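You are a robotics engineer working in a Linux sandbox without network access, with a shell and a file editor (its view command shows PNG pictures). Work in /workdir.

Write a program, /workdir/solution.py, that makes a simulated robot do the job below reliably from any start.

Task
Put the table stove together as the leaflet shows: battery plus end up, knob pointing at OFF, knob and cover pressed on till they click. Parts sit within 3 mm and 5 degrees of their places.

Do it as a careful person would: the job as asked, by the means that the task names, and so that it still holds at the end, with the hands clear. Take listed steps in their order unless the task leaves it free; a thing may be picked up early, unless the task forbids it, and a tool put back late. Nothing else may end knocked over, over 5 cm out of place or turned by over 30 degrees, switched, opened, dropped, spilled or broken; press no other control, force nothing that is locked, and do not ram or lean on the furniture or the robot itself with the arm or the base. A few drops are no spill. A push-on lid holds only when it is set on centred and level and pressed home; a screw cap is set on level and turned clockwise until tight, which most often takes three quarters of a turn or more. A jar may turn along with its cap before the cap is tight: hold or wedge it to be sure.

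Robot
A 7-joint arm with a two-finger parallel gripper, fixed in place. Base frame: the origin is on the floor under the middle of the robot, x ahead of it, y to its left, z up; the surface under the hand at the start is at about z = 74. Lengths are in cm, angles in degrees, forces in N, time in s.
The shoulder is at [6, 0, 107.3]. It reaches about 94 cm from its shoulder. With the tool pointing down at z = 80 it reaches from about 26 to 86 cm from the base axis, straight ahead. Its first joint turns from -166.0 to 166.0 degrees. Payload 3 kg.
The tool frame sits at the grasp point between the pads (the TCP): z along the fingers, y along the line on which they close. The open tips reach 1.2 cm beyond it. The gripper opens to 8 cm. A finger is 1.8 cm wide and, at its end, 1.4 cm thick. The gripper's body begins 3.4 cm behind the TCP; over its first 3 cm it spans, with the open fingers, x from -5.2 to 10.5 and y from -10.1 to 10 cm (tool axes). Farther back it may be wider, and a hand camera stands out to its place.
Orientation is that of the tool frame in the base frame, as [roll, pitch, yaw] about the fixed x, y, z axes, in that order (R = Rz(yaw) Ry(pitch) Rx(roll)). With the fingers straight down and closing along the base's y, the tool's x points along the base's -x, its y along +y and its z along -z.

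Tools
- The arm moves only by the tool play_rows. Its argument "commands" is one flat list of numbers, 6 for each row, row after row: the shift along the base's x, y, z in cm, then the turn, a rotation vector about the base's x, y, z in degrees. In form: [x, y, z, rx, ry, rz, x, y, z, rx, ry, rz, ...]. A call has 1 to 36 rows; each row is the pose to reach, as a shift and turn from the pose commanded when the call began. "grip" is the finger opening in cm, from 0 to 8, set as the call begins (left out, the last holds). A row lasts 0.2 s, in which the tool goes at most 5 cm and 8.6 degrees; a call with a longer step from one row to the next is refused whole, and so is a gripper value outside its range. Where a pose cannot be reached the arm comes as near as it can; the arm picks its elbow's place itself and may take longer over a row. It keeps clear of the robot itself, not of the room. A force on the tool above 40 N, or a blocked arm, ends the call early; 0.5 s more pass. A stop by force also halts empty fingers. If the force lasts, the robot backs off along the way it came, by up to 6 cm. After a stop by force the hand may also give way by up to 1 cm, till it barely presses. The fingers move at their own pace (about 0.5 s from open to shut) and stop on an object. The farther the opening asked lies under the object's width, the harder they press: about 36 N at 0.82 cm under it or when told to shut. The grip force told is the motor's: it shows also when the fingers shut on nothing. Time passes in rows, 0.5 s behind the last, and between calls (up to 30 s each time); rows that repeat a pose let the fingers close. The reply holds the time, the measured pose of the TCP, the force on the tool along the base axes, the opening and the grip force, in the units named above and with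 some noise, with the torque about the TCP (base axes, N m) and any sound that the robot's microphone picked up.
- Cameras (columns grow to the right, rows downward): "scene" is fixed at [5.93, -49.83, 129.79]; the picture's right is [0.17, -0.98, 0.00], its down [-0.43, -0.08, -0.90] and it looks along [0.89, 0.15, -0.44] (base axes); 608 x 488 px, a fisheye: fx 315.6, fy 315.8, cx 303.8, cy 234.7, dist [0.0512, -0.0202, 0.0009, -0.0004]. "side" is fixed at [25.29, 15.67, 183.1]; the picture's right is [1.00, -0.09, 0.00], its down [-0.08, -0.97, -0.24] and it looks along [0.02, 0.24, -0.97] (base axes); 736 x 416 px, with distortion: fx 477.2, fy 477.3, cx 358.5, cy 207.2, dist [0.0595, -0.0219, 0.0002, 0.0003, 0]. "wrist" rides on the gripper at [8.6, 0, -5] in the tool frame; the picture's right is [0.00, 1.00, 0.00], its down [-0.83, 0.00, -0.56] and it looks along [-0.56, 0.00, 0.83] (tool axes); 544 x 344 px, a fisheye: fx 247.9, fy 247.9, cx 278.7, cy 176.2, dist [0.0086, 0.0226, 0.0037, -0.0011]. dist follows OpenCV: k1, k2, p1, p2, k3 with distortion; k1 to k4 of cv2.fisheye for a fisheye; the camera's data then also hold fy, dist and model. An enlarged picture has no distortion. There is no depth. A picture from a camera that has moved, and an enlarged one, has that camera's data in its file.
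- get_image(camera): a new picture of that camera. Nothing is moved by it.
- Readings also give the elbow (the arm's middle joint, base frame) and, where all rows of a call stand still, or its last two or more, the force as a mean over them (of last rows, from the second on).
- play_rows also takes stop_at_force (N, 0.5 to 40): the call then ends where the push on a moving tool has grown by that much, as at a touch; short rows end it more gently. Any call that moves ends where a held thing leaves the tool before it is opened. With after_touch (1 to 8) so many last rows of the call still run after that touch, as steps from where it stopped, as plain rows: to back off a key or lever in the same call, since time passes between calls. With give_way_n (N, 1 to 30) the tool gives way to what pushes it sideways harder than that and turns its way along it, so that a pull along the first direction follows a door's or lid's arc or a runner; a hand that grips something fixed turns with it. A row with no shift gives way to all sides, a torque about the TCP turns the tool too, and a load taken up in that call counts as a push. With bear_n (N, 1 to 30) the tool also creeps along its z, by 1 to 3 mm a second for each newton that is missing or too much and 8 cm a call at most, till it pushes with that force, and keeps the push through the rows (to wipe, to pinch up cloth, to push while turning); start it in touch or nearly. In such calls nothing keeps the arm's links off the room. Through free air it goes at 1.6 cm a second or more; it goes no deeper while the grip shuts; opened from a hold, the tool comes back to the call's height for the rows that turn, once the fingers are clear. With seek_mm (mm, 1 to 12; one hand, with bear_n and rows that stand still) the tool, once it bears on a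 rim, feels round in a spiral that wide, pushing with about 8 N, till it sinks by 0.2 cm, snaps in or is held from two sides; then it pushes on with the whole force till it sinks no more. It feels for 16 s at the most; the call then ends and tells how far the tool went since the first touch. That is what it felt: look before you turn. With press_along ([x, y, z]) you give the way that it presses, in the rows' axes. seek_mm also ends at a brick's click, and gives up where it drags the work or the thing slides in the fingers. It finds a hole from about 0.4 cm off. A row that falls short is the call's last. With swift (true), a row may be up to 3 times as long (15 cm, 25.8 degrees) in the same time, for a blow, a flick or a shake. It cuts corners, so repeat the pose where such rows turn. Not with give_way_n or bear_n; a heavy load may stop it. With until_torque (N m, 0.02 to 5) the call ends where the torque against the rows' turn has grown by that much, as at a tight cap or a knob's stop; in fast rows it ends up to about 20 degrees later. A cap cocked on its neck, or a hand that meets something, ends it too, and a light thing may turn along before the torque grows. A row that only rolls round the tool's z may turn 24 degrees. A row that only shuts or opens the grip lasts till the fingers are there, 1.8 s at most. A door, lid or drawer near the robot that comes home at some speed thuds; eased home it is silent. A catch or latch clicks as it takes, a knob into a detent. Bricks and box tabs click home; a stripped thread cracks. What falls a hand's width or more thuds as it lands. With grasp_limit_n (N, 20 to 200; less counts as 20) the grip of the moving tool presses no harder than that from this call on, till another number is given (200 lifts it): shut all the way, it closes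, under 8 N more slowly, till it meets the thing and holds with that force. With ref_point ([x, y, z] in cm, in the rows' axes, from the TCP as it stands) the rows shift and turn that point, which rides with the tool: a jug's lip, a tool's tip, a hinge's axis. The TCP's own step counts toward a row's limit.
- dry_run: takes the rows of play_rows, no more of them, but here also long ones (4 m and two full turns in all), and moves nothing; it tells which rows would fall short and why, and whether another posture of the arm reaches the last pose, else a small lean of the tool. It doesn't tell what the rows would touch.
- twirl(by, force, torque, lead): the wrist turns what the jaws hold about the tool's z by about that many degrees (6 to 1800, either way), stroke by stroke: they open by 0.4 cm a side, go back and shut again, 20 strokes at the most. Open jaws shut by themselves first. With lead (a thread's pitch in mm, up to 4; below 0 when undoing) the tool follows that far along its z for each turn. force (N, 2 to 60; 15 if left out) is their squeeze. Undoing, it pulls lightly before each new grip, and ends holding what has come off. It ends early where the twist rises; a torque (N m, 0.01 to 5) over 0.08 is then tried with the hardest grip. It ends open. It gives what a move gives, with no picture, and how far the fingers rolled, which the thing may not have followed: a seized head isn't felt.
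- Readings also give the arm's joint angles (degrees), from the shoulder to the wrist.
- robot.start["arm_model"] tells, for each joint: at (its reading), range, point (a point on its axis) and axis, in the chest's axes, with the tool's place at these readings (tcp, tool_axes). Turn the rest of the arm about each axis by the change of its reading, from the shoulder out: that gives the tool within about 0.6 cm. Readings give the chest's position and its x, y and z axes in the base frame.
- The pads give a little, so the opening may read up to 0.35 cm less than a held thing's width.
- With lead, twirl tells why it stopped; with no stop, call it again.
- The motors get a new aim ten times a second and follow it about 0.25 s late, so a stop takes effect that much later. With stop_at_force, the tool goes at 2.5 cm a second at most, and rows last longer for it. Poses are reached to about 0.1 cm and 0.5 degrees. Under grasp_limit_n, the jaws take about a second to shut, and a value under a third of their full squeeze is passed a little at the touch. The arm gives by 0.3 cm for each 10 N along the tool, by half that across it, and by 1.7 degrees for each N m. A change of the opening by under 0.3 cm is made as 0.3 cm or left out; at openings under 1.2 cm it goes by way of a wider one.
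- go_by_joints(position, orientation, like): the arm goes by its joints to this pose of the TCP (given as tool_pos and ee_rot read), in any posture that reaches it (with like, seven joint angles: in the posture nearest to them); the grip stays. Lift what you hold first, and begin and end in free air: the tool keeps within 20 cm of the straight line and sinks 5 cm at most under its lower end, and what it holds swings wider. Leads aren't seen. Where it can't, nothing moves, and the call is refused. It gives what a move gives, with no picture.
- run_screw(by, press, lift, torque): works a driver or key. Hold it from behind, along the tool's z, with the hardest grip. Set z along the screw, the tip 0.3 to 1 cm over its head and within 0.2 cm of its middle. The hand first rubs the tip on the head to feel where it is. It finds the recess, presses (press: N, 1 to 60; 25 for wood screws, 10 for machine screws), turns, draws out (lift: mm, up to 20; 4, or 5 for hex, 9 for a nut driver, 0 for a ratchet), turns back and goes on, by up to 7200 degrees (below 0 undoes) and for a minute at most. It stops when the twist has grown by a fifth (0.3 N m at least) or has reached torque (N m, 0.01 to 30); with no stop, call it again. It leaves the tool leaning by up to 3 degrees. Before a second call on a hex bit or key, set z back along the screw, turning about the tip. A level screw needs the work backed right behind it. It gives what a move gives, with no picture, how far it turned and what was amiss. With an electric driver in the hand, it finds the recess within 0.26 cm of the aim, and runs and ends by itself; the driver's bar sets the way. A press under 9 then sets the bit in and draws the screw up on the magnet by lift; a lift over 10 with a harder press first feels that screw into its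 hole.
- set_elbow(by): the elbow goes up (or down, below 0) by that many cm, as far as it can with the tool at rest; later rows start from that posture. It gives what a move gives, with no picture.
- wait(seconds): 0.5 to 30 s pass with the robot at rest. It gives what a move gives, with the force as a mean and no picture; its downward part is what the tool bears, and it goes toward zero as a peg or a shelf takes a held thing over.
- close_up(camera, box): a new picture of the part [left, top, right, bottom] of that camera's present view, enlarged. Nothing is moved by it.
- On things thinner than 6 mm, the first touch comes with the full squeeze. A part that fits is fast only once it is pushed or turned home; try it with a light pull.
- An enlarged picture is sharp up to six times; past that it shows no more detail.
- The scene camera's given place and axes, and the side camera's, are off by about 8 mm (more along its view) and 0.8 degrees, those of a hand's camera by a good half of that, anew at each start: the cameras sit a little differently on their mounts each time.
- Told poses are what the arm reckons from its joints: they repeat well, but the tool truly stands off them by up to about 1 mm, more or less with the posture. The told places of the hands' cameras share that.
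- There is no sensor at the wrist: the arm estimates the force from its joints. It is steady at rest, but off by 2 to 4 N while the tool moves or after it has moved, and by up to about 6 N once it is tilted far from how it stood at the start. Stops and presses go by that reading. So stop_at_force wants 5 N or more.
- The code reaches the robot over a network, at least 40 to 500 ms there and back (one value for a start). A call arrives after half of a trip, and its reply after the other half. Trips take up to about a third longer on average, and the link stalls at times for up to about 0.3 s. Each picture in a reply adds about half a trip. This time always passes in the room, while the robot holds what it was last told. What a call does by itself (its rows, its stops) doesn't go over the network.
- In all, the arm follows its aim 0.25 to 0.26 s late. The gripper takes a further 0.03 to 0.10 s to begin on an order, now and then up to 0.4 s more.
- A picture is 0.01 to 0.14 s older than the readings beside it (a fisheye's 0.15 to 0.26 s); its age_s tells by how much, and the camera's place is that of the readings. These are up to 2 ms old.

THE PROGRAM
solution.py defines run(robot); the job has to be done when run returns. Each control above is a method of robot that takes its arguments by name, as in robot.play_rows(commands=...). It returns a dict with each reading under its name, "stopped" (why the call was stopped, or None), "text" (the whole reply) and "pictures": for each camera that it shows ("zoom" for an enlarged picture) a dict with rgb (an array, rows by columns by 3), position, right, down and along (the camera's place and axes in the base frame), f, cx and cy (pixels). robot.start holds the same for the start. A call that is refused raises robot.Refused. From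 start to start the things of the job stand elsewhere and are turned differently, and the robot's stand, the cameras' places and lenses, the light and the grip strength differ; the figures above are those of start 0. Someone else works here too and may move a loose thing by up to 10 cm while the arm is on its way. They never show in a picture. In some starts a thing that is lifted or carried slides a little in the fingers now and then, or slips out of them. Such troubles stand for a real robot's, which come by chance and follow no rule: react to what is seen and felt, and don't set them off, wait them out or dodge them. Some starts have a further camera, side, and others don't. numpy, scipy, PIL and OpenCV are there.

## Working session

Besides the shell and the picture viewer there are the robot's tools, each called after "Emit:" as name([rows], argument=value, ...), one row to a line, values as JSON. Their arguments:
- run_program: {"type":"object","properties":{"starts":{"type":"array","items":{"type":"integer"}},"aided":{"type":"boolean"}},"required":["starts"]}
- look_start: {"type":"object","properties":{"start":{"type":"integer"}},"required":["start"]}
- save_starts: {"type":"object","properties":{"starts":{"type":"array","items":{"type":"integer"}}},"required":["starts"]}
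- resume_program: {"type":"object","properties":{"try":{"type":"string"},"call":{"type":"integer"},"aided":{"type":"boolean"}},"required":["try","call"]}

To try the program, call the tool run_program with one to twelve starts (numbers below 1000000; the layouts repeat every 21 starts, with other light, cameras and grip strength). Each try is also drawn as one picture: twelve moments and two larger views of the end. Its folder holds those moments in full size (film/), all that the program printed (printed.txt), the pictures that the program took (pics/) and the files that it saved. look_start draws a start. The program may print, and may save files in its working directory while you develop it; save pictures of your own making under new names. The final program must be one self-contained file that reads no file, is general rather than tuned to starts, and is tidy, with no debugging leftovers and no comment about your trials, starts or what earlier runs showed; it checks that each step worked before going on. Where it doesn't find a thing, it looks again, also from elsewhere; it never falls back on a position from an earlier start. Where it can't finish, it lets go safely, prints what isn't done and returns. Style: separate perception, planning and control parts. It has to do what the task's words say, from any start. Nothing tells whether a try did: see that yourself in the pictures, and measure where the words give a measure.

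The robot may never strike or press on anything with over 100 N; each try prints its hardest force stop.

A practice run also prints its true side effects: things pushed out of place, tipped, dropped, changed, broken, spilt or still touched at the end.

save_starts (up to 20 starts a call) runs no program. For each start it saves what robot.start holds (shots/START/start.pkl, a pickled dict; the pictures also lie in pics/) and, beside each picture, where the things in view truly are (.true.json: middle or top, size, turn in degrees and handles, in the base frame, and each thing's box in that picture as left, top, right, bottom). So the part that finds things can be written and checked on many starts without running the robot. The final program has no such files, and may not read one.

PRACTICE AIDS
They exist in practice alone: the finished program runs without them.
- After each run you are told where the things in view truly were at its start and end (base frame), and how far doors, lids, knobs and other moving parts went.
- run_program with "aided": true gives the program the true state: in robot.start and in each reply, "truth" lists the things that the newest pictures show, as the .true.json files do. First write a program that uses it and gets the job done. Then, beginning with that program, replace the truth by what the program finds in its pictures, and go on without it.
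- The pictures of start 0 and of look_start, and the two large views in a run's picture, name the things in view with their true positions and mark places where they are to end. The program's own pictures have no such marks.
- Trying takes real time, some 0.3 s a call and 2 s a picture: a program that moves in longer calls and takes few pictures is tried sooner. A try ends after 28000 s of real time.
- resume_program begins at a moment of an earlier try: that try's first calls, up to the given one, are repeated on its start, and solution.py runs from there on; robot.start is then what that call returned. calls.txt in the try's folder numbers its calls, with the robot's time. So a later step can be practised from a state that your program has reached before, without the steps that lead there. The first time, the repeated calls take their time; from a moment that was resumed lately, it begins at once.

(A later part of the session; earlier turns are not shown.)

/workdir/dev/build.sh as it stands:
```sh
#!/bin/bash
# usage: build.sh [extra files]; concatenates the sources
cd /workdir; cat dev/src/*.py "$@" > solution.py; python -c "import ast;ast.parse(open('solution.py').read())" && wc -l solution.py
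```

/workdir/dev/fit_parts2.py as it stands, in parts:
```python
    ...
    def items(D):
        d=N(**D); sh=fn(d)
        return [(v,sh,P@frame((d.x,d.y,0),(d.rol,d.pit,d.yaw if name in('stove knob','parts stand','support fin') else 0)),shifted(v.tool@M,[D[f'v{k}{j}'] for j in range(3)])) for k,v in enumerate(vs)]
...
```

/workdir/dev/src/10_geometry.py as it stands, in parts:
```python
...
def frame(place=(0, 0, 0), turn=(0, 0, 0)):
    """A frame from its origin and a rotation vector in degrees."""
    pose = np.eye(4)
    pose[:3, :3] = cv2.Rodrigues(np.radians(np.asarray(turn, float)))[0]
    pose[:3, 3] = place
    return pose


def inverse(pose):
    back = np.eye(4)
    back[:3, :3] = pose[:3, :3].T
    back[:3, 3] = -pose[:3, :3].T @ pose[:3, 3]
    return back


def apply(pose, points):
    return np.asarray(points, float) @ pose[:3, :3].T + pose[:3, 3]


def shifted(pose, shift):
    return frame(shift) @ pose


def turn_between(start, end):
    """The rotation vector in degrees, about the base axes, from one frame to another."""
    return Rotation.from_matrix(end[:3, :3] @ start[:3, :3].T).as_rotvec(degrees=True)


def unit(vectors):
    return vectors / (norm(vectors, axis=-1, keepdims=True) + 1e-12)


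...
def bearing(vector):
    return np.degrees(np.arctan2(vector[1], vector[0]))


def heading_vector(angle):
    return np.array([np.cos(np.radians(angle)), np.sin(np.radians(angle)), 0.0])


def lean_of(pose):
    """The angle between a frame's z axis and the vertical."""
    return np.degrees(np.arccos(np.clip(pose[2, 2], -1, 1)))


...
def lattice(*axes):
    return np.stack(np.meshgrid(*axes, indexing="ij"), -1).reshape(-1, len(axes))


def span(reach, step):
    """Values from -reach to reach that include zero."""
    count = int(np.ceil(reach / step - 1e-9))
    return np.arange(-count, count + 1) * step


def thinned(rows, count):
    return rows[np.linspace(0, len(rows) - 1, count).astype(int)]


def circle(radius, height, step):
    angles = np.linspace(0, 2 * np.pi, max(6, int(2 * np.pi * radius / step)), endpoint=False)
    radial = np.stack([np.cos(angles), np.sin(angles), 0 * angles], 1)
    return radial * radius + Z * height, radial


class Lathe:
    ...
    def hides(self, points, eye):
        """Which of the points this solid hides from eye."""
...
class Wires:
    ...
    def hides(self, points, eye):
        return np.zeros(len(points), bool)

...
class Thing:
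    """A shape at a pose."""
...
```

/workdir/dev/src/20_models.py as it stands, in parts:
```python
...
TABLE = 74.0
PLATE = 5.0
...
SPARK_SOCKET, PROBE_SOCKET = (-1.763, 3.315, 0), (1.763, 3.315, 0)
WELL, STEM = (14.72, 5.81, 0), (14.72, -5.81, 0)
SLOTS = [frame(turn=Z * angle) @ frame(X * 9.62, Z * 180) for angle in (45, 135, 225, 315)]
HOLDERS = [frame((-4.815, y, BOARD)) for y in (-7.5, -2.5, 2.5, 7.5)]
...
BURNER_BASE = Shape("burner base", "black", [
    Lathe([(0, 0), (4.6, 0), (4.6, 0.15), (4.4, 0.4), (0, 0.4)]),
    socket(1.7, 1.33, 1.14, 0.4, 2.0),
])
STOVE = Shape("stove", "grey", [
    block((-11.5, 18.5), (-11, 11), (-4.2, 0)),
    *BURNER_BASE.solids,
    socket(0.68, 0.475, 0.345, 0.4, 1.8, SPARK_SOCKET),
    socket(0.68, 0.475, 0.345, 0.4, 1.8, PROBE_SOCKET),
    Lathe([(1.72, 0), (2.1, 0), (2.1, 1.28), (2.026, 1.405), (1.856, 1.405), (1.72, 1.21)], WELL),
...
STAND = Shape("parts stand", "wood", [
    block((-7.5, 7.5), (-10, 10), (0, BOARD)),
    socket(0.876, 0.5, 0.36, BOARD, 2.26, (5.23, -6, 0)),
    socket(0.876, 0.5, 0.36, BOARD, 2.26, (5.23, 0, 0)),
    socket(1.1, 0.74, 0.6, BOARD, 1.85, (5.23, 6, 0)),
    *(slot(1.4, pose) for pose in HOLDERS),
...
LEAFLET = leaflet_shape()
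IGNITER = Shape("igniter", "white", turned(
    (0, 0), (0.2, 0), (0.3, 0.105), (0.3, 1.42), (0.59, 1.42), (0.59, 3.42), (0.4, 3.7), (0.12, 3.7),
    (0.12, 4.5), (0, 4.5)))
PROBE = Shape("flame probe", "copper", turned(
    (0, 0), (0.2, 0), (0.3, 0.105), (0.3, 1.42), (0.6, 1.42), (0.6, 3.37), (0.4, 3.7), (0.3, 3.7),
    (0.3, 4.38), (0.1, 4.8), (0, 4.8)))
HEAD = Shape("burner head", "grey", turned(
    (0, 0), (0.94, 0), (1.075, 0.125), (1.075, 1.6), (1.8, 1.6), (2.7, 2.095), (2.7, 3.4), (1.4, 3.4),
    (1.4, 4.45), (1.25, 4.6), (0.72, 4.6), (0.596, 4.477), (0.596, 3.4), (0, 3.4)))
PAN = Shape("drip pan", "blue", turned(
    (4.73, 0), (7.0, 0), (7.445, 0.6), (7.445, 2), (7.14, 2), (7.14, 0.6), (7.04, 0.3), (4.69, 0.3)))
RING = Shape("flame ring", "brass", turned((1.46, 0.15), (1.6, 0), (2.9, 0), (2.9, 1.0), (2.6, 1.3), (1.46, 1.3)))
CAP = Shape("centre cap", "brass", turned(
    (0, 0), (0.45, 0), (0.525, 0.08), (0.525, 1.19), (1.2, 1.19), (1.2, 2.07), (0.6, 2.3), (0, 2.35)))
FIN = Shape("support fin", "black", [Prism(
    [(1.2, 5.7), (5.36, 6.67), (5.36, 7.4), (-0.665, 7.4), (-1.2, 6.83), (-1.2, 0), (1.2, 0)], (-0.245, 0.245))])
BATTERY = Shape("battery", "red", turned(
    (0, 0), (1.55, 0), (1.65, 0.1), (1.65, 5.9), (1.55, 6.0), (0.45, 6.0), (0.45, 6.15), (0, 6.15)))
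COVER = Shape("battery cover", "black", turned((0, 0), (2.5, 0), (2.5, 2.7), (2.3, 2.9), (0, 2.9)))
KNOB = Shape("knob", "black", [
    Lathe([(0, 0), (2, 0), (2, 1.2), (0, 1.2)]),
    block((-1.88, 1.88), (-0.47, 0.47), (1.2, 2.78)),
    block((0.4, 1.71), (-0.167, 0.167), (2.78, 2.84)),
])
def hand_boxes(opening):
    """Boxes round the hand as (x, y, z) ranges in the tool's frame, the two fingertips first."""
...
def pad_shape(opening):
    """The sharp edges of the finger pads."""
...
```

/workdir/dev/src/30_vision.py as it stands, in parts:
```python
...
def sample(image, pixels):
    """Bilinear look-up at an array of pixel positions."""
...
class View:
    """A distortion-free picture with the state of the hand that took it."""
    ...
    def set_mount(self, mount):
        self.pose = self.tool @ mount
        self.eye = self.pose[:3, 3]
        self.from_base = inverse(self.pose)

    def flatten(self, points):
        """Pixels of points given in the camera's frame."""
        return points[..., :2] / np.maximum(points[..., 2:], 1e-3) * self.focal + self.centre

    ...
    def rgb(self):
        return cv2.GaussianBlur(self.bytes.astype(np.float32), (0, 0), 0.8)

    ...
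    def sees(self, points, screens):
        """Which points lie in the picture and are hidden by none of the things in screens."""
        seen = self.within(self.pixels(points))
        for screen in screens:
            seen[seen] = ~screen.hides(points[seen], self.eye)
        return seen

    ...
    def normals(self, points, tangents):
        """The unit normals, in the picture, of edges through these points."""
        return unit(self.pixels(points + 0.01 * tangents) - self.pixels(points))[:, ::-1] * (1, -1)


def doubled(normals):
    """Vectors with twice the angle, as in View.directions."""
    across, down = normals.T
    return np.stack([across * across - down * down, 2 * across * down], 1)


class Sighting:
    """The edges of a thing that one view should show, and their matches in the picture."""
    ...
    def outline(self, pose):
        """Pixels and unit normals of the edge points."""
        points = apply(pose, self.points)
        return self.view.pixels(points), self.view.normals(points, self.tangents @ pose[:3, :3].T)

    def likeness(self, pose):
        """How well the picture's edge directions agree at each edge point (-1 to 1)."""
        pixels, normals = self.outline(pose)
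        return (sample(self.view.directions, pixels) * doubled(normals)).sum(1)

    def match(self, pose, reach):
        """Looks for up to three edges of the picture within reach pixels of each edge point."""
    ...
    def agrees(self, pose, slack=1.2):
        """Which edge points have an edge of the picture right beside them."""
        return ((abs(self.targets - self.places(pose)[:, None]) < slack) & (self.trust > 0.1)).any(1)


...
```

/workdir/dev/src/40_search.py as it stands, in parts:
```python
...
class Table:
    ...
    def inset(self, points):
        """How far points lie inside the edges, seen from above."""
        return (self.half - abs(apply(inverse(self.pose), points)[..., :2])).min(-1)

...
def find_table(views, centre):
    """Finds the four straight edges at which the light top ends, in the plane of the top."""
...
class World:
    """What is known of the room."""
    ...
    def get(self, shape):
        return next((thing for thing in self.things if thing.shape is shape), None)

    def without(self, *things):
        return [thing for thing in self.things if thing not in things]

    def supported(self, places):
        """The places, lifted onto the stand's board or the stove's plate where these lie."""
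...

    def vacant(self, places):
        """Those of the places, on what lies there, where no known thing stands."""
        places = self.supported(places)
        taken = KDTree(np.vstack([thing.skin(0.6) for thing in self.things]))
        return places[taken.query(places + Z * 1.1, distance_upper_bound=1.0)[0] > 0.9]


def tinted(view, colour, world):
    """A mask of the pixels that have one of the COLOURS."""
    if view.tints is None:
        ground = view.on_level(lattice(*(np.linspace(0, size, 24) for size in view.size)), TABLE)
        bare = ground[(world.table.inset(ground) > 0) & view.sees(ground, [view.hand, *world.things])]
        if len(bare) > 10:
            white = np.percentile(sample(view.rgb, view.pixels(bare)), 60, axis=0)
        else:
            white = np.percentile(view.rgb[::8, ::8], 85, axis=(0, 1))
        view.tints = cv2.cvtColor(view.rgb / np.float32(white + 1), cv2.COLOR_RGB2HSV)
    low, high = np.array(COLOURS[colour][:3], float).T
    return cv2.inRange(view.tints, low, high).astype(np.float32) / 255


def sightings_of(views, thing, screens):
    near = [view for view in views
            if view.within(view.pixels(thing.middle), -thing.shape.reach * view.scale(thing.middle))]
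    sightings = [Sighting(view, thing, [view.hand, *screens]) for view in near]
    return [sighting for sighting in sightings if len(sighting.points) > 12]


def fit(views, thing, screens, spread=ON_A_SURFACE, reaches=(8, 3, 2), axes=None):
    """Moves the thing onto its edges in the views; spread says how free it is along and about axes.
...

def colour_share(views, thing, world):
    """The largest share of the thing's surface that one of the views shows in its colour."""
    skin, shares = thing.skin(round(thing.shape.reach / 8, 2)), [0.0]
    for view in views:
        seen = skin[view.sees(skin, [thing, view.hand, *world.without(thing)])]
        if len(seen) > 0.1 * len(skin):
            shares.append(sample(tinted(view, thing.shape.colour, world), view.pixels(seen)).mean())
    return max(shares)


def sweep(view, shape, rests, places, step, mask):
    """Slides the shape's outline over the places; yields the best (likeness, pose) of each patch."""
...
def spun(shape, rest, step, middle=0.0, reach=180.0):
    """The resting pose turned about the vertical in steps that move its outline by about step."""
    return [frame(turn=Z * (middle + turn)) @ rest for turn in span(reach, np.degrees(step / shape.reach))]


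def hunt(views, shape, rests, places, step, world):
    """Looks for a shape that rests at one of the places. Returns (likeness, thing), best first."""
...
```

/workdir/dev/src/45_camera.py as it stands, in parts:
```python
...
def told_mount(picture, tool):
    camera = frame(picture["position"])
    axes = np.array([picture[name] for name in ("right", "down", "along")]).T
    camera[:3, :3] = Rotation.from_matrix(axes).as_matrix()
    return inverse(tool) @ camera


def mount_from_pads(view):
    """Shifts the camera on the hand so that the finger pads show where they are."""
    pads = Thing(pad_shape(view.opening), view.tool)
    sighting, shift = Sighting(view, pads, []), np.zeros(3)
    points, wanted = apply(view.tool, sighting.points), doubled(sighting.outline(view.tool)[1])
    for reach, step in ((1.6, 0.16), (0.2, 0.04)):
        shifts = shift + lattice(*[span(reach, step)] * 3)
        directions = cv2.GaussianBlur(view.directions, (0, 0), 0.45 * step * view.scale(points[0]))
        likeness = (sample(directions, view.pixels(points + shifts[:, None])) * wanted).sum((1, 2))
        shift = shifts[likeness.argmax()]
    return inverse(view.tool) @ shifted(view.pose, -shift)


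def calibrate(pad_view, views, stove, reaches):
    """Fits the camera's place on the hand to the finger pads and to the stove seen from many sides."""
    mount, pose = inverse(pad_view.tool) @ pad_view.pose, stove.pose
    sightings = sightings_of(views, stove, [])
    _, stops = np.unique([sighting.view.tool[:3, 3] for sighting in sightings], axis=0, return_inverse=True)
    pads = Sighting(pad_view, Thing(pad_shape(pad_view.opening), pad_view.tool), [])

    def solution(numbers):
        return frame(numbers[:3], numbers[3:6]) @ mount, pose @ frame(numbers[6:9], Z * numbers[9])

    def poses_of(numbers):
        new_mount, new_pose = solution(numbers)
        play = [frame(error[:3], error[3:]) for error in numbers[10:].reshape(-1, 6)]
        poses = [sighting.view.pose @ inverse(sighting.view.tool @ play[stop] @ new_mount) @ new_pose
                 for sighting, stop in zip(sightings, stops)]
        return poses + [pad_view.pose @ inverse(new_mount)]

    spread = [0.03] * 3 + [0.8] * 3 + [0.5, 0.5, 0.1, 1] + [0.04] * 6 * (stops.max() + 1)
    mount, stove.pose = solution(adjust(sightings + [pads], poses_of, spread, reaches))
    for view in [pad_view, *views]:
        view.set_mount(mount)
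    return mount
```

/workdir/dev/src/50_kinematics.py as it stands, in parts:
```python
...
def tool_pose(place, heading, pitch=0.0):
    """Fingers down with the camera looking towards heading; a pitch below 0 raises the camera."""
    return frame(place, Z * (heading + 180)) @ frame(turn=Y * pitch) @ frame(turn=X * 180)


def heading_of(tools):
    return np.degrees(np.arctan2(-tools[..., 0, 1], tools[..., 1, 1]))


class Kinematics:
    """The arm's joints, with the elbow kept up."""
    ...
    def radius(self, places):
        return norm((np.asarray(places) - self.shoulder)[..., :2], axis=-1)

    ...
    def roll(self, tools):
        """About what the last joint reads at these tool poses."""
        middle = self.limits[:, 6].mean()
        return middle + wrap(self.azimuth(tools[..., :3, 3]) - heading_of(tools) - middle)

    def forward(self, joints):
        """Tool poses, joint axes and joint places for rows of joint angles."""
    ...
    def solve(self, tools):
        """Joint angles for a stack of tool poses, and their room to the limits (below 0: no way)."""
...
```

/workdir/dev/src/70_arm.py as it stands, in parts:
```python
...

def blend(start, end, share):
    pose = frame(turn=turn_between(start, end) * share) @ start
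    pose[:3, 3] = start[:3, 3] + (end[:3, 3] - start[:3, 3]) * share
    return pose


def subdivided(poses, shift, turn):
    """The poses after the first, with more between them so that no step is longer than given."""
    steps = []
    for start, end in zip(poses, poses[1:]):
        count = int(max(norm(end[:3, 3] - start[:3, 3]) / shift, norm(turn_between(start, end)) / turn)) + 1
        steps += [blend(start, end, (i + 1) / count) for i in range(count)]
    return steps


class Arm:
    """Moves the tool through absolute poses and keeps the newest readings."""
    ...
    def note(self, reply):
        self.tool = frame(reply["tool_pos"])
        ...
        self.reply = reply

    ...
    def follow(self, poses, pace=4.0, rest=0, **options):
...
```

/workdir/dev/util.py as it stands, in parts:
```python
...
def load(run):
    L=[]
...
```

```bash
cd /workdir && python - <<'E'
p='dev/src/40_search.py'; s=open(p).read()
a=s.index('    def vacant'); b=s.index('def tinted')
s=s[:a]+'''    def vacant(self, places):
        """Those of the places, on what lies there, where no known thing stands."""
        places = self.supported(places)
        for thing in self.things:
            if thing.shape is not FIN:
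                places = places[~thing.hides(places + Z * 0.7, thing.middle + (0.1, 0.1, 500))]
        taken = KDTree(np.vstack([thing.skin(0.6) for thing in self.things]))
        return places[taken.query(places + Z, distance_upper_bound=1.0)[0] > 0.6]


'''+s[b:]
s=s.replace('''def colour_share(''','''def best_pose(sighting, poses, step):
    """Of many poses, about step apart, the one at which the edges are most like the picture's."""
    view = sighting.view
    points, tangents = thinned(sighting.points, 150), thinned(sighting.tangents, 150)
    directions = cv2.GaussianBlur(view.directions, (0, 0), 0.4 * step * view.scale(poses[0, :3, 3]))
    in_camera = np.float32(view.from_base @ poses).transpose(0, 2, 1)
    here, there = (view.flatten(np.float32(ends) @ in_camera[:, :3, :3] + in_camera[:, 3:, :3])
                   for ends in (points, points + 0.05 * tangents))
    return poses[(sample(directions, here) * doubled(unit(there - here))).sum((1, 2)).argmin()]


def track(views, thing, screens, reach, axes=None):
    """Like fit, for a thing that may be off by as much as reach along and about the axes."""
    axes = frame(thing.pose[:3, 3]) if axes is None else axes
    sightings = sightings_of(views, thing, screens)
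    if not sightings:
        return 0.0
    per_cm = np.repeat([1, np.degrees(1 / thing.shape.reach)], 3)
    step = next(step for step in np.geomspace(0.06, 3, 60) if np.prod(2 * (reach // (per_cm * step)) + 1) < 8000)
    moves = lattice(*(np.arange(-count, count + 1) for count in reach // (per_cm * step))) * per_cm * step
    poses = axes @ np.array([frame(move[:3], move[3:]) for move in moves]) @ inverse(axes) @ thing.pose
    scale, expected = sightings[0].view.scale(thing.middle), thing.pose
    results = []
    for start, first_reach in ((expected, 0.1), (best_pose(sightings[0], poses, step), step)):
        thing.pose = start
        reaches = (int(first_reach * scale) + 3, 4, 2)
        results.append((fit(views, thing, screens, np.multiply(reach, 0.3), reaches, axes), thing.pose))
    likeness, thing.pose = results[int(results[1][0] > results[0][0] + 0.02)]
    return likeness


def colour_share(''')
open(p,'w').write(s)
p='dev/src/30_vision.py'; s=open(p).read()
s=s.replace('''    across, down = normals.T
    return np.stack([across * across - down * down, 2 * across * down], 1)''','''    across, down = normals[..., 0], normals[..., 1]
    return np.stack([across * across - down * down, 2 * across * down], -1)''')
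open(p,'w').write(s)
p='dev/src/45_camera.py'; s=open(p).read()
a=s.index('def mount_from_pads'); b=s.index('def calibrate')
s=s[:a]+'''def mount_from_pads(view):
    """The camera's place on the hand, shifted so that the finger pads show where they are."""
    pads = Thing(pad_shape(view.opening), view.tool)
    sighting = Sighting(view, pads, [])
    for reach, step in ((1.6, 0.16), (0.2, 0.04)):
        poses = np.array([shifted(pads.pose, shift) for shift in lattice(*[span(reach, step)] * 3)])
        pads.pose = best_pose(sighting, poses, step)
    return inverse(pads.pose) @ view.pose


'''+s[b:]+'''class Camera:
    """Takes enlarged pictures with the hand camera."""

    def __init__(self, robot, arm):
        picture = robot.start["pictures"]["wrist"]
        self.robot, self.arm = robot, arm
        self.focal, self.centre = picture["f"], np.array([picture["cx"], picture["cy"]])
        self.size = np.array(np.shape(picture["rgb"])[1::-1])
        self.mount = told_mount(picture, arm.tool)

    def box(self, across, down, half):
        """The part of the fisheye's picture round a direction; all three are angles."""
        half = min(np.radians(half) * self.focal, self.size.min() / 2)
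        middle = np.clip(self.centre + np.radians([across, down]) * self.focal, half, self.size - half)
        return np.round([*(middle - half), *(middle + half)]).tolist()

    def box_round(self, points, margin):
        inner = apply(inverse(self.arm.tool @ self.mount), np.atleast_2d(points))
        angles = unit(inner[:, :2]) * np.degrees(np.arccos(unit(inner)[:, 2:]))
        room = np.degrees(np.arctan(margin / norm(inner, axis=1).mean()))
        low, high = np.clip([angles.min(0) - room, angles.max(0) + room], -40, 40)
        return self.box(*(low + high) / 2, np.clip((high - low).max() / 2, 6, 37))

    def take(self, *boxes):
        """Views of the boxes; they are taken again if the arm has crept meanwhile."""
        for _ in range(4):
            tool = self.arm.tool
            pictures = [self.robot.close_up(camera="wrist", box=box)["pictures"]["zoom"] for box in boxes]
            self.arm.wait()
            if is_near(tool, self.arm.tool, 0.03, 0.08):
                break
        return [View(picture, self.arm.tool, self.arm.opening, self.mount) for picture in pictures]


'''
open(p,'w').write(s)
p='dev/src/10_geometry.py'; s=open(p).read()
s=s.replace('def unit(','''def is_near(pose, other, distance, angle):
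    return norm(pose[:3, 3] - other[:3, 3]) < distance and norm(turn_between(pose, other)) < angle


def raised(pose, height):
    return shifted(pose, Z * height)


def unit(''')
open(p,'w').write(s)
E
cat > dev/src/55_steps.py <<'E'
# ======================================================================================
# Planning, part 2: the leaflet's steps and the ways to hold each part
# ======================================================================================

PITCHES = (0, -10, 10, -20, 20, -30, 30, -40)
SPINS = [frame(turn=Z * angle) for angle in range(0, 360, 15)]


@dataclass(eq=False)
class Grip:
    """The tool's pose in the frame of a part, the part's width there, and what speaks against it."""

    tool: np.ndarray
    width: float
    cost: float


def grips(tips, width, cost=0.0, at=(0, 0), headings=(0,)):
    """Grips from above at all pitches, with the fingertips reaching down to the height tips."""
    found = []
    for pitch in PITCHES:
        height = tips + 1.2 * np.cos(np.radians(pitch)) + 0.9 * abs(np.sin(np.radians(pitch)))
        found += [Grip(tool_pose((*at, height), heading, pitch), width, cost + abs(pitch) / 25)
                  for heading in headings]
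    return found


GRIPS = {
    IGNITER: grips(1.75, 1.18) + grips(3.85, 0.24, 4),
    PROBE: grips(1.75, 1.2) + grips(3.8, 0.6, 4),
    HEAD: grips(1.9, 5.4) + grips(3.55, 2.8, 2),
    PAN: grips(0.8, 0.3, 0, (7.29, 0), (90, -90)) + grips(1.15, 0.3, 1, (7.29, 0), (90, -90)),
    RING: grips(0.15, 5.8),
    CAP: grips(1.42, 2.4),
    FIN: grips(5.0, 0.49, 0, (0.3, 0), (0, 180)),
    BATTERY: grips(4.6, 3.3),
    COVER: grips(0.9, 5.0),
    KNOB: grips(0.2, 4.0, headings=range(0, 360, 15)),
}


@dataclass(eq=False)
class Step:
    """A part and its seat in the stove's frame, which it enters depth above its end.

    The fingers let go of it short of that end, where they cannot follow it.
    """

    shape: Shape
    seat: np.ndarray
    depth: float
    short: float = 0.0
    clicks: bool = False


STEPS = [
    Step(IGNITER, raised(frame(SPARK_SOCKET), 0.4), 1.4),
    Step(PROBE, raised(frame(PROBE_SOCKET), 0.4), 1.4),
    Step(HEAD, frame(Z * 0.4), 1.6),
    Step(PAN, frame(), 0.4),
    Step(RING, frame(Z * 3.8), 1.2),
    Step(CAP, frame(Z * 3.8), 1.2),
    *(Step(FIN, pose, 1.58) for pose in SLOTS),
    Step(BATTERY, raised(frame(WELL), -3.8), 5.2, short=0.8),
    Step(COVER, frame(WELL), 1.4, clicks=True),
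    Step(KNOB, raised(frame(STEM, Z * 90), 0.2), 1.1, clicks=True),
]


def is_round(shape):
    return all(isinstance(solid, Lathe) for solid in shape.solids)


def equivalents(shape, pose):
    """The poses in which a part looks as it does in this one."""
    return [pose @ spin for spin in SPINS] if is_round(shape) else [pose]


E
cat > dev/src/60_planner.py <<'E'
# ======================================================================================
# Planning, part 3: grasps, view points and ways that keep clear of everything
# ======================================================================================

LEAST_GAPS = np.array([0.07] * 2 + [0.2] * 2 + [0.25] * 6)
EASY_GAPS = np.array([0.5] * 2 + [1.0] * 2 + [2.5] * 6)
NO_WAY = 1000.0
HOVER = 8.0


class Setback(Exception):
    """Something did not go as planned; the step may be tried again."""


def spread_for(width, play):
    """The opening that leaves play at each side of a part."""
    return float(np.clip(width + 2 * play, 1.5, 8))


class Planner:
    def __init__(self, kinematics, world):
        self.kinematics, self.world = kinematics, world

    def room_gap(self, points):
        """How far points are from the table top, the wall and the robot's own column."""
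        gaps = np.minimum(points[..., 2] - TABLE, self.kinematics.radius(points) - 12)
        table = self.world.table
        return np.minimum(gaps, table.half[0] - 1.5 - apply(inverse(table.pose), points)[..., 0]) if table else gaps

    def hand_gaps(self, tool, opening, things):
        """The gap at each box of the hand: a row for the room and one for each thing close by."""
        boxes, back = hand_boxes(opening), inverse(tool)
        middles, halves = boxes.mean(2), np.ptp(boxes, axis=2) / 2
        corners = apply(tool, middles[:, None] + halves[:, None] * lattice(*[(-1, 1)] * 3))
        rows = [self.room_gap(corners).min(1)]
        low, high = corners.min((0, 1)) - 3, corners.max((0, 1)) + 3
        for thing in things:
            if norm(thing.middle - np.clip(thing.middle, low, high)) < thing.shape.reach:
                skin = thing.skin(1.0 if thing.shape is LEAFLET else 0.45)
                skin = apply(back, skin[skin[:, 2] > low[2]])
                skin = skin[(abs(skin - (2.7, 0, -10)) < (11, 14.5, 14)).all(1)].astype(np.float32)
                if len(skin):
                    beyond = np.maximum(abs(skin[:, None] - np.float32(middles)) - np.float32(halves), 0)
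                    rows.append(np.sqrt(np.einsum("ijk,ijk->ij", beyond, beyond).min(0)) - (thing.shape is LEAFLET))
        return np.array(rows)

    def reach_costs(self, tools):
        """What speaks against each tool pose on the part of the arm's joints and links."""
        joints, room = self.kinematics.solve(tools)
        places = self.kinematics.forward(joints)[2]
        links = np.concatenate([np.linspace(places[:, 3], places[:, 5], 6, axis=1), places[:, 6:]], 1)
        free = self.room_gap(links[:, 4:]).min(1) > 6
        leaflet = self.world.get(LEAFLET)
        if leaflet:
            free &= KDTree(leaflet.skin(1.0)).query(links)[0].min(1) > 10
        return np.where(free & (room > 3), 3 * np.maximum(1 - room / 25, 0) ** 2, NO_WAY)

    def best_station(self, tools, opening, things, biases):
        """Of poses for the tool to come down to, the cost and the number of the best one."""
        tools = np.array(tools)
        costs = np.maximum(self.reach_costs(tools), self.reach_costs(raised(tools, HOVER))) + biases
        costs += abs(self.kinematics.roll(tools) + 20) / 400
        best = NO_WAY, 0
        for number in np.argsort(costs):
            if costs[number] < best[0]:
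                crowding = 0.0
                for height in (0, 2, 4.5, HOVER):
                    gaps = self.hand_gaps(raised(tools[number], height), opening, things)
                    squeeze = (np.maximum(1 - gaps / EASY_GAPS, 0) ** 3).sum() * 2
                    crowding = max(crowding, squeeze if (gaps > LEAST_GAPS).all() else NO_WAY)
                    if costs[number] + crowding >= best[0]:
                        break
                best = min(best, (costs[number] + crowding, number))
        return best

    def landing(self, part, grip, goal, shunned=()):
        """The cost of setting a held part down at goal, and the pose it should take there."""
        poses = equivalents(part.shape, goal)
        tools = [pose @ grip.tool for pose in poses]
        cost, number = self.best_station(tools, spread_for(grip.width, 0.45), self.world.without(part),
                                         self.aversion(tools, shunned))
        return cost, poses[number]

    def grasp(self, part, goal, shunned):
        """The grip, the part's matching pose and the opening that serve best to take it to goal."""
        poses, best = equivalents(part.shape, part.pose), (NO_WAY, None)
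        for grip in sorted(GRIPS[part.shape], key=lambda grip: grip.cost):
            if grip.cost < best[0]:
                cost = grip.cost + self.landing(part, grip, goal)[0]
                tools = [pose @ grip.tool for pose in poses]
                for play, extra in ((0.9, 0), (0.4, 1)):
                    if cost + extra < best[0]:
                        opening = spread_for(grip.width, play)
                        more, number = self.best_station(tools, opening, self.world.without(part),
                                                         self.aversion(tools, shunned))
                        if cost + extra + more < best[0]:
                            best = cost + extra + more, (grip, poses[number], opening)
        if best[1] is None:
            raise Setback(f"there is no room to take the {part.shape.name}")
        return best[1]

    @staticmethod
    def aversion(tools, shunned):
        return np.array([sum(is_near(tool, other, 4, 25) for other in shunned) for tool in tools], float)

    def view_point(self, target, distance, mount, turn=0.0):
        """A tool pose from which the camera looks at target, about turn from straight ahead."""
        tools, biases = [], []
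        for extra, swing, pitch in lattice((0, 8, 16), span(165, 15), (-10, 10, 25)):
            tool = tool_pose((0, 0, 0), self.kinematics.azimuth(target) + turn + swing, pitch)
            tools.append(shifted(tool, target - apply(tool @ mount, Z * (distance + extra))))
            biases.append(extra / 8 + abs(swing) / 45 + (pitch + 10) / 30)
        costs = self.reach_costs(np.array(tools)) + biases
        for number in np.argsort(costs):
            if costs[number] < NO_WAY and self.hand_gaps(tools[number], 8, self.world.things).min() > 2.5:
                return tools[number]
        raise Setback("there is no place to look from")

    def way(self, start, end, opening, load=None):
        """Tool poses up from start, across and down to end; load is the part held at start."""
        things = self.world.without(load)
        carried = apply(inverse(start), load.skin(1.0)) if load else np.array([Z * 1.5])
        obstacles = KDTree(np.vstack([np.zeros((1, 3))] + [thing.skin(1.0) for thing in things]))
        hang = max(pose[2, 3] - apply(pose, carried)[:, 2].min() for pose in (start, end))
        outward = heading_vector(self.kinematics.azimuth((start + end)[:3, 3] / 2))
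        options = []
        for lift, bow in lattice((8.5, 10.5, 12.5, 15, 19, 24, 30), (0, 8, -8, 16, -16)):
            tools = self.crossing(start, end, TABLE + lift + hang, bow * outward)
            brink = np.maximum(12 - self.world.table.inset(tools[:, :3, 3]), 0).mean() if load else 0
            options.append((lift + abs(bow) / 4 + 2 * brink, tools))
        for _, tools in sorted(options, key=lambda option: option[0]):
            if (obstacles.query(np.vstack([apply(tool, carried) for tool in tools]))[0].min() > 1.8
                    and all(self.hand_gaps(tool, opening, things).min() > 1.8 for tool in tools)
                    and self.reach_costs(tools).max() < NO_WAY):
                return [*tools, end]
        raise Setback("there is no clear way")

    def crossing(self, start, end, height, bow):
        """Poses from over start to over end, no lower than height, bulging sideways by bow."""
        kinematics, ends = self.kinematics, np.array([start, end])
        rolls, places = kinematics.roll(ends), np.maximum(ends[:, :3, 3], (-np.inf, -np.inf, height))
        leans = [frame(turn=-Z * heading_of(pose)) @ pose for pose in ends]
        count = int(max((norm(places[1] - places[0]) + norm(bow)) / 3, np.ptp(rolls) / 6)) + 2
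        tools = []
        for share in np.linspace(0, 1, count):
            place = places[0] + share * (places[1] - places[0]) + 4 * share * (1 - share) * bow
            heading = kinematics.azimuth(place) - rolls[0] - share * (rolls[1] - rolls[0])
            tools.append(frame(turn=Z * heading) @ blend(*leans, share))
            tools[-1][:3, 3] = place
        return np.array(tools)


E
cat >> dev/src/70_arm.py <<'E'
E
python - <<'E'
p='/workdir/dev/src/70_arm.py'; s=open(p).read()
a=s.index('def blend'); b=s.index('def subdivided'); bl=s[a:b]; s=s[:a]+s[b:]
s=s.rstrip('\n')+'''

    def go(self, poses, pace=4.0, **options):
        """Follows poses through free air."""
        stopped = self.follow(poses, pace, rest=3, **options)
        if stopped or not is_near(self.tool, poses[-1], 0.5, 2.5):
            self.aim = self.tool
            raise Setback(f"the arm did not get through ({stopped or 'it fell short'})")

    def trim(self, goal):
        """Takes out what the tool still misses of a pose close by."""
        self.go([goal], 0.5, stop_at_force=8)
        for _ in range(2):
            self.wait()
            miss = (goal - self.tool)[:3, 3]
            if norm(miss) < 0.04:
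                break
            self.follow([shifted(self.aim, 0.8 * miss)], rest=1)

    def wait(self, seconds=0.5):
        self.note(self.robot.wait(seconds=seconds))

    def set_fingers(self, opening):
        self.play([self.aim] * 4, grip=opening)


'''
open(p,'w').write(s)
p='/workdir/dev/src/10_geometry.py'; s=open(p).read()
open(p,'w').write(s.replace('def is_near(',bl+'def is_near('))
E
cat > dev/src/80_scout.py <<'E'
# ======================================================================================
# Looking round: perception that needs the arm to move
# ======================================================================================

UPRIGHT = np.eye(4)
LOOSE_PARTS = (PAN, RING, BATTERY, CAP, COVER, KNOB, HEAD, PROBE, IGNITER)


class Scout:
    """Finds the things and keeps the world up to date."""

    def __init__(self, arm, camera, planner, world):
        self.arm, self.camera, self.planner, self.world = arm, camera, planner, world
        self.kinematics = planner.kinematics

    def stand_at(self, azimuth, radius=36.0):
        """Goes high over everything to a place from which the camera looks outward."""
        goal = tool_pose(self.kinematics.place(azimuth, radius, TABLE + 38), azimuth)
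        middle = (self.arm.aim + goal)[:3, 3] / 2
        bow = heading_vector(self.kinematics.azimuth(middle)) * max(radius - self.kinematics.radius(middle), 0)
        self.arm.go(self.planner.crossing(self.arm.aim, goal, TABLE + 31, bow))

    def panorama(self, azimuths, radius=36.0):
        """A wide view and two sharper ones from each stop."""
        box, views = self.camera.box, []
        for azimuth in sorted(azimuths, reverse=bool(self.kinematics.azimuth(self.arm.aim[:3, 3]) > np.mean(azimuths))):
            self.stand_at(azimuth, radius)
            views.append(self.camera.take(box(0, -4, 37), box(0, -19, 21.5), box(0, 12, 18.5)))
        return [stop[0] for stop in views], [view for stop in views for view in stop[1:]]

    def find_stove(self):
        ahead = self.kinematics.azimuth(self.arm.tool[:3, 3])
        for swing in (0, -25, 25, -50, 50, -70, 70):
            self.stand_at(ahead + swing)
            view, = self.camera.take(self.camera.box(0, -4, 37))
            places = self.kinematics.place(ahead + swing, 55, TABLE + PLATE) + lattice(*[span(42, 0.3)] * 2, [0])
            for _, base in hunt([view], BURNER_BASE, [UPRIGHT], places, 0.3, self.world)[:2]:
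                turns = spun(STOVE, UPRIGHT, 0.6)
                for _, pose in sweep(view, STOVE, turns, base.pose[None, :3, 3], 0.5, np.ones_like(view.rgb[..., 0])):
                    stove = Thing(STOVE, pose)
                    if fit([view], stove, [], (1, 1, 0.5, 0.5, 0.5, 2)) > 0.5:
                        return stove
        raise Setback("the stove is nowhere to be seen")

    def survey(self):
        """Finds the table and all things on it, and measures the camera's place on the way."""
        camera, world = self.camera, self.world
        pad_view, = camera.take(camera.box(0, 26, 33))
        camera.mount = mount_from_pads(pad_view)
        pad_view.set_mount(camera.mount)
        stove = self.find_stove()
        stove.pose = frame((*stove.pose[:2, 3], TABLE + PLATE), Z * bearing(stove.pose[:3, 0]))
        wide, sharp = self.panorama(self.kinematics.azimuth(stove.middle) + np.linspace(-52, 48, 6))
        for reaches in ((14, 8), (4, 2)):
            camera.mount = calibrate(pad_view, wide + sharp, stove, reaches)
        world.table = table = find_table(wide, self.kinematics.shoulder)
        world.things.append(stove)
        stand = hunt(wide, STAND, spun(STAND, UPRIGHT, 0.6), table.places(0.6, 6), 0.6, world)[0][1]
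        world.things += [stand, *(Thing(FIN, stand.pose @ holder) for holder in HOLDERS)]
        facing = spun(LEAFLET, UPRIGHT, 1.2, bearing(table.pose[:3, 0]) - 90, 40)
        world.things.append(hunt(wide, LEAFLET, facing, table.places(1.0, 8), 1.0, world)[0][1])
        for shape in LOOSE_PARTS:
            rests = [UPRIGHT] if is_round(shape) else spun(shape, UPRIGHT, 0.6)
            views = sharp + wide if shape is PAN else sharp
            world.things.append(hunt(views, shape, rests, world.vacant(table.places(0.2)), 0.2, world)[0][1])

    def look_at(self, thing, reach, axes=None, margin=1.2):
        """Fits a thing to a close picture from where the hand is; returns its likeness."""
        views = self.camera.take(self.camera.box_round(thing.skin(1.0), margin))
        return track(views, thing, self.world.without(thing), reach, axes)

    def look_at_stove(self, seat):
        """Fits the stove so that it is most exact at the seat; returns its likeness."""
        stove, camera = self.world.get(STOVE), self.camera
        centre = apply(stove.pose, (*seat[:2, 3], 1))
        views = camera.take(camera.box(0, -4, 37), camera.box_round(centre, 5.5))
        return fit(views, stove, self.world.without(stove), (0.3, 0.3, 0.05, 0.05, 0.05, 0.5), (7, 3, 2), frame(centre))


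E
cat > dev/src/90_job.py <<'E'
# ======================================================================================
# The job
# ======================================================================================

STANDING = (1.2, 1.2, 0.04, 0.1, 0.1, 12)
IN_HAND = (0.8, 0.04, 0.8, 3, 14, 4)
SEATED = (0.3, 0.3, 0.6, 2, 2, 5)


class Job:
    def __init__(self, robot):
        self.world = World()
        self.arm = Arm(robot)
        self.planner = Planner(Kinematics(robot.start), self.world)
        self.scout = Scout(self.arm, Camera(robot, self.arm), self.planner, self.world)
        self.fitted = {}

    def seat(self, step):
        return self.world.get(STOVE).pose @ step.seat

    def travel(self, goal, load=None):
        self.arm.go(self.planner.way(self.arm.aim, goal, self.arm.opening, load))

    def pick(self, step, part):
        arm = self.arm
        grip, part.pose, opening = self.planner.grasp(part, raised(self.seat(step), step.short), [])
        self.travel(raised(part.pose @ grip.tool, HOVER))
        arm.set_fingers(opening)
        if self.scout.look_at(part, STANDING) < 0.25:
            raise Setback("gone")
        arm.trim(part.pose @ grip.tool)
        self.scout.look_at(part, STANDING)
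        arm.set_fingers(0)
        self.scout.look_at(part, IN_HAND, arm.tool)
        held = inverse(arm.tool) @ part.pose
        arm.go([raised(arm.aim, 3)], 0.6)
        part.pose = arm.tool @ held
        self.scout.look_at(part, IN_HAND, arm.tool)
        return Grip(inverse(part.pose) @ arm.tool, grip.width, 0)

    def place(self, step, part, grip):
        arm = self.arm
        seat = inverse(self.world.get(STOVE).pose) @ self.planner.landing(part, grip, raised(self.seat(step), step.short + 0.1))[1]
        seat = raised(seat, -0.1)
        stove = self.world.get(STOVE)
        hover = max(step.depth - step.short + 3, 6.5 * (part.shape is PAN))
        self.travel(raised(stove.pose @ seat @ grip.tool, hover), part)
        part.pose = arm.tool @ inverse(grip.tool)
        self.scout.look_at(part, IN_HAND, arm.tool)
        grip.tool = inverse(part.pose) @ arm.tool
        self.scout.look_at_stove(seat)
        goal = stove.pose @ seat @ grip.tool
        entry = step.depth - step.short + 0.4
        arm.trim(raised(goal, entry))
        arm.follow([raised(arm.aim, -entry - 0.1)], 0.12, stop_at_force=7)
        print('   gap', (arm.tool - goal)[:3, 3].round(2))
        if step.clicks:
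            arm.follow([raised(arm.aim, -2)], 0.06, stop_at_force=24)
            print('   gap', (arm.tool - goal)[:3, 3].round(2))
            arm.follow([raised(arm.aim, max(0, arm.force[2]) * 0.03)], 0.3)
        arm.set_fingers(spread_for(grip.width, 0.45))
        arm.go([raised(arm.aim, HOVER)], 1.0)
        part.pose = self.seat(step)
        self.scout.look_at(part, SEATED)

    def run(self):
        self.scout.survey()
        for step in STEPS:
            part = next(thing for thing in self.world.things if thing.shape is step.shape and thing not in self.fitted.values())
            self.place(step, part, self.pick(step, part))
            self.fitted[step] = part


def run(robot):
    Job(robot).run()
E
cat > dev/x_debug.py <<'E'


# ---- development only ----
import sys as _sys, time as _time, os as _os, pickle as _pickle
np.set_printoptions(precision=2, suppress=True, linewidth=200)
_log = open('trace.txt', 'w', buffering=1); _N = [0, 0]; _print = print
def print(*a): _print(*a, file=_log); (str(a[0]).startswith(' ') or _print(*a))
class _Rob:
    def __init__(s, r): s.r = r; s.start = r.start; s.Refused = r.Refused; s.truth = []
    def __getattr__(s, n):
        def f(**k):
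            r = getattr(s.r, n)(**k); _N[0] += 1
            if r.get('truth'): s.truth = r['truth']
            if n == 'play_rows' or (n == 'wait' and any('sound' in x or 'heard' in x for x in r)):
                o = {a: b for a, b in k.items() if a != 'commands'}
                ex = {a: b for a, b in r.items() if a not in ('t', 'tool_pos', 'ee_rot', 'force', 'wrist_torque', 'gripper_width', 'grip_force', 'joint angles', 'elbow', 'chest position', 'chest axes', 'text', 'pictures', 'truth') and b and 'mean' not in a}
                print(f" > {_N[0]} t={r['t']:.0f} n={len(k.get('commands', [])) // 6}", o or '', np.array(r['tool_pos']), 'F', np.round(r['force'], 1), 'w', r['gripper_width'], r['grip_force'], ex or '')
            return r
        return f
def _overlay(views, thing, screens):
    _os.makedirs('ov', exist_ok=True)
    for k, s in enumerate(sightings_of(views, thing, screens)):
        im = (255 * (s.view.bytes[..., ::-1] / 255) ** .7).astype(np.uint8).copy(); s.match(thing.pose, 3)
        for u, o in zip(s.outline(thing.pose)[0], s.agrees(thing.pose)): cv2.circle(im, tuple(np.round(u * 8).astype(int).tolist()), 8, (0, 255, 0) if o else (0, 0, 255), -1, cv2.LINE_AA, 3)
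        cv2.imwrite(f'ov/{_N[0]:03d}_{k}.jpg', im)
def _spy(fn, only=None):
    def g(views, thing, screens, *a, **k):
        if _N[1] or _sys._getframe(1).f_code.co_name in ('hunt',): return fn(views, thing, screens, *a, **k)
        _N[1] = 1; p = thing.pose; r = fn(views, thing, screens, *a, **k); _N[1] = 0; T = views[0].tool
        tr = [t for t in _R[0].truth if thing.shape.name in t['name'] and (t['name'] != 'battery cover' or thing.shape is COVER) and (t['name'] != 'stove knob' or thing.shape is KNOB)]
        mid = apply(thing.pose, (3.5, 1.3, -1.5)) if thing.shape is STOVE else thing.middle
        tr = min(tr, key=lambda t: norm(mid - t['centre'])) if tr else None
        print(f"  L {_N[0]} {thing.shape.name} {r:.2f} moved(tool)", (thing.pose - p)[:3, 3] @ T[:3, :3], (turn_between(p, thing.pose) @ T[:3, :3]).round(1), *(('err', mid - tr['centre'], 'yaw', tr['yaw'], 'tilt', tr['tilt'], round(lean_of(thing.pose), 1)) if tr else ()))
        _overlay(views[:2], thing, screens)
        with open('looks.pkl', 'ab') as f: _pickle.dump(dict(n=_N[0], fn=fn.__name__, name=thing.shape.name, before=p, after=thing.pose, args=a, r=r, truth=tr, screens=[(s.shape.name, s.pose) for s in screens],
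            views=[dict(png=cv2.imencode('.png', v.bytes)[1], f=v.focal, cx=v.centre[0] + .5, cy=v.centre[1] + .5, tool=v.tool, opening=v.opening, mount=inverse(v.tool) @ v.pose) for v in views[:3]]), f)
        return r
    return g
track = _spy(track); fit = _spy(fit); _R = []; _run = run
def _timed(cls, name):
    fn = getattr(cls, name)
    def g(*a, **k):
        t = _time.process_time(); r = fn(*a, **k); t = _time.process_time() - t
        if name == 'grasp':
            T = r[1] @ r[0].tool; print(f"  G {a[1].shape.name} cost {r[0].cost:.1f} w {r[0].width} open {r[2]:.1f} roll {a[0].kinematics.roll(T):.0f} pitch {np.degrees(np.arcsin(-T[2,0])):.0f} ({t:.1f}s)")
        elif t > 3: print(f'  T {name} {t:.1f}s')
        return r
    setattr(cls, name, g)
_timed(Planner, 'grasp'); _timed(Planner, 'way'); _timed(Scout, 'survey')
def run(robot):
    _R.append(_Rob(robot)); t = _time.time(); _run(_R[0]); print(f'real {_time.time() - t:.0f}s cpu {_time.process_time():.0f}s')
E
dev/build.sh dev/x_debug.py
```

```text
1460 solution.py
```

Emit:
run_program(starts=[0], aided=true)

```text
start 0: the program crashed; ended at 6 s after 5 calls; force stops 0; side effects: none; picture: runs/013_start0/film.png
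truly, at the start (base frame, cm): table stove middle [31.5, 39.6, 77.5], turned -52.0 degrees; igniter middle [40.1, 20.7, 76.2], turned 52.0 degrees; flame probe middle [63.6, 33.1, 76.4], turned -123.0 degrees; burner head middle [5.0, 50.9, 76.3], turned 6.0 degrees; flame ring middle [4.3, 68.2, 74.7], turned 175.0 degrees; centre cap middle [51.3, 7.6, 75.2], turned -39.0 degrees; drip pan middle [18.7, 63.3, 75.0], turned -43.0 degrees; support fin middle [54.7, 29.9, 78.7], turned 45.0 degrees; support fin middle [58.3, 26.3, 78.7], turned 45.0 degrees; support fin middle [61.8, 22.8, 78.7], turned 45.0 degrees; support fin middle [65.4, 19.3, 78.7], turned 45.0 degrees; battery middle [15.5, 83.0, 77.1], turned -170.0 degrees; battery cover middle [45.3, 18.4, 75.4], turned 140.0 degrees; stove knob middle [40.2, 13.5, 75.4], turned -111.0 degrees; parts stand middle [58.2, 22.7, 75.2], turned -45.0 degrees; leaflet middle [63.8, 57.0, 87.3], turned -49.0 degrees
truly, at the end (base frame, cm): table stove middle [31.5, 39.6, 77.5], turned -52.0 degrees; igniter middle [40.1, 20.7, 76.2], turned 52.0 degrees; flame probe middle [63.6, 33.1, 76.4], turned -123.0 degrees; burner head middle [5.0, 50.9, 76.3], turned 6.0 degrees; flame ring middle [4.3, 68.2, 74.7], turned 175.0 degrees; centre cap middle [51.3, 7.6, 75.2], turned -39.0 degrees; drip pan middle [18.7, 63.3, 75.0], turned -43.0 degrees; support fin middle [54.7, 29.9, 78.7], turned 45.0 degrees; support fin middle [58.3, 26.3, 78.7], turned 45.0 degrees; support fin middle [61.8, 22.8, 78.7], turned 45.0 degrees; support fin middle [65.4, 19.3, 78.7], turned 45.0 degrees; battery middle [15.5, 83.0, 77.1], turned -170.0 degrees; battery cover middle [45.3, 18.4, 75.4], turned 140.0 degrees; stove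 knob middle [40.2, 13.5, 75.4], turned -111.0 degrees
Traceback (most recent call last):
  File "solution.py", line 1460, in run
    _R.append(_Rob(robot)); t = _time.time(); _run(_R[0]); print(f'real {_time.time() - t:.0f}s cpu {_time.process_time():.0f}s')
                                              ~~~~^^^^^^^
  File "solution.py", line 1409, in run
    Job(robot).run()
    ~~~~~~~~~~~~~~^^
  File "solution.py", line 1401, in run
    self.scout.survey()
    ~~~~~~~~~~~~~~~~~^^
  File "solution.py", line 1452, in g
    t = _time.process_time(); r = fn(*a, **k); t = _time.process_time() - t
                                  ~~^^^^^^^^^
  File "solution.py", line 1306, in survey
    stove = self.find_stove()
  File "solution.py", line 1292, in find_stove
    for _, base in hunt([view], BURNER_BASE, [UPRIGHT], places, 0.3, self.world)[:2]:
                   ~~~~^^^^^^^^^^^^^^^^^^^^^^^^^^^^^^^^^^^^^^^^^^^^^^^^^^^^^^^^^
  File "solution.py", line 784, in hunt
    pixels, mask = view.pixels(middles), tinted(view, shape.colour, world)
                                         ~~~~~~^^^^^^^^^^^^^^^^^^^^^^^^^^^
  File "solution.py", line 669, in tinted
    bare = ground[(world.table.inset(ground) > 0) & view.sees(ground, [view.hand, *world.things])]
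                   ^^^^^^^^^^^^^^^^^
AttributeError: 'NoneType' object has no attribute 'inset'
```

```bash
cd /workdir && python - <<'E'
p='dev/src/40_search.py'; s=open(p).read()
s=s.replace("""        bare = ground[(world.table.inset(ground) > 0) & view.sees(ground, [view.hand, *world.things])]
""","""        ground = ground[world.table.inset(ground) > 0] if world.table else ground[:0]
        bare = ground[view.sees(ground, [view.hand, *world.things])]
""")
open(p,'w').write(s)
E
dev/build.sh dev/x_debug.py
```

```text
1461 solution.py
```

Emit:
run_program(starts=[0], aided=true)

```text
start 0: the program crashed; ended at 192 s after 135 calls; force stops 0; side effects: burner head is still touched; picture: runs/014_start0/film.png
truly, at the start (base frame, cm): table stove middle [31.5, 39.6, 77.5], turned -52.0 degrees; igniter middle [40.1, 20.7, 76.2], turned 52.0 degrees; flame probe middle [63.6, 33.1, 76.4], turned -123.0 degrees; burner head middle [5.0, 50.9, 76.3], turned 6.0 degrees; flame ring middle [4.3, 68.2, 74.7], turned 175.0 degrees; centre cap middle [51.3, 7.6, 75.2], turned -39.0 degrees; drip pan middle [18.7, 63.3, 75.0], turned -43.0 degrees; support fin middle [54.7, 29.9, 78.7], turned 45.0 degrees; support fin middle [58.3, 26.3, 78.7], turned 45.0 degrees; support fin middle [61.8, 22.8, 78.7], turned 45.0 degrees; support fin middle [65.4, 19.3, 78.7], turned 45.0 degrees; battery middle [15.5, 83.0, 77.1], turned -170.0 degrees; battery cover middle [45.3, 18.4, 75.4], turned 140.0 degrees; stove knob middle [40.2, 13.5, 75.4], turned -111.0 degrees; parts stand middle [58.2, 22.7, 75.2], turned -45.0 degrees; leaflet middle [63.8, 57.0, 87.3], turned -49.0 degrees
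truly, at the end (base frame, cm): table stove middle [31.5, 39.6, 77.5], turned -52.0 degrees; igniter middle [30.8, 43.0, 80.0], turned -8.0 degrees; flame probe middle [31.9, 42.2, 81.8], turned -84.0 degrees; burner head middle [29.0, 41.9, 83.3], turned -63.0 degrees; flame ring middle [4.3, 68.2, 74.7], turned 175.0 degrees; centre cap middle [51.3, 7.6, 75.2], turned -39.0 degrees; drip pan middle [18.7, 63.3, 75.0], turned -43.0 degrees; support fin middle [54.7, 29.9, 78.7], turned 45.0 degrees; support fin middle [58.3, 26.3, 78.7], turned 45.0 degrees; support fin middle [61.8, 22.8, 78.7], turned 45.0 degrees; support fin middle [65.4, 19.3, 78.7], turned 45.0 degrees; battery middle [15.5, 83.0, 77.1], turned -170.0 degrees; battery cover middle [45.3, 18.4, 75.4], turned 140.0 degrees; stove knob middle [40.2, 13.5, 75.4], turned -111.0 degrees; parts stand middle [58.2, 22.7, 75.2], turned -45.0 degrees; leaflet middle [63.8, 57.0, 87.3], turned -49.0 degrees
Traceback (most recent call last):
  File "solution.py", line 1461, in run
    _R.append(_Rob(robot)); t = _time.time(); _run(_R[0]); print(f'real {_time.time() - t:.0f}s cpu {_time.process_time():.0f}s')
                                              ~~~~^^^^^^^
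  File "solution.py", line 1410, in run
    Job(robot).run()
    ~~~~~~~~~~~~~~^^
  File "solution.py", line 1405, in run
    self.place(step, part, self.pick(step, part))
    ~~~~~~~~~~^^^^^^^^^^^^^^^^^^^^^^^^^^^^^^^^^^^
  File "solution.py", line 1389, in place
    arm.trim(raised(goal, entry))
    ~~~~~~~~^^^^^^^^^^^^^^^^^^^^^
  File "solution.py", line 1242, in trim
    self.go([goal], 0.5, stop_at_force=8)
    ~~~~~~~^^^^^^^^^^^^^^^^^^^^^^^^^^^^^^
  File "solution.py", line 1238, in go
    raise Setback(f"the arm did not get through ({stopped or 'it fell short'})")
<run_path>.Setback: the arm did not get through (stopped in row 8: the force on the tool changed by as much as was asked; the commanded pose now lies on the row's line, as far along as the tool got)
```

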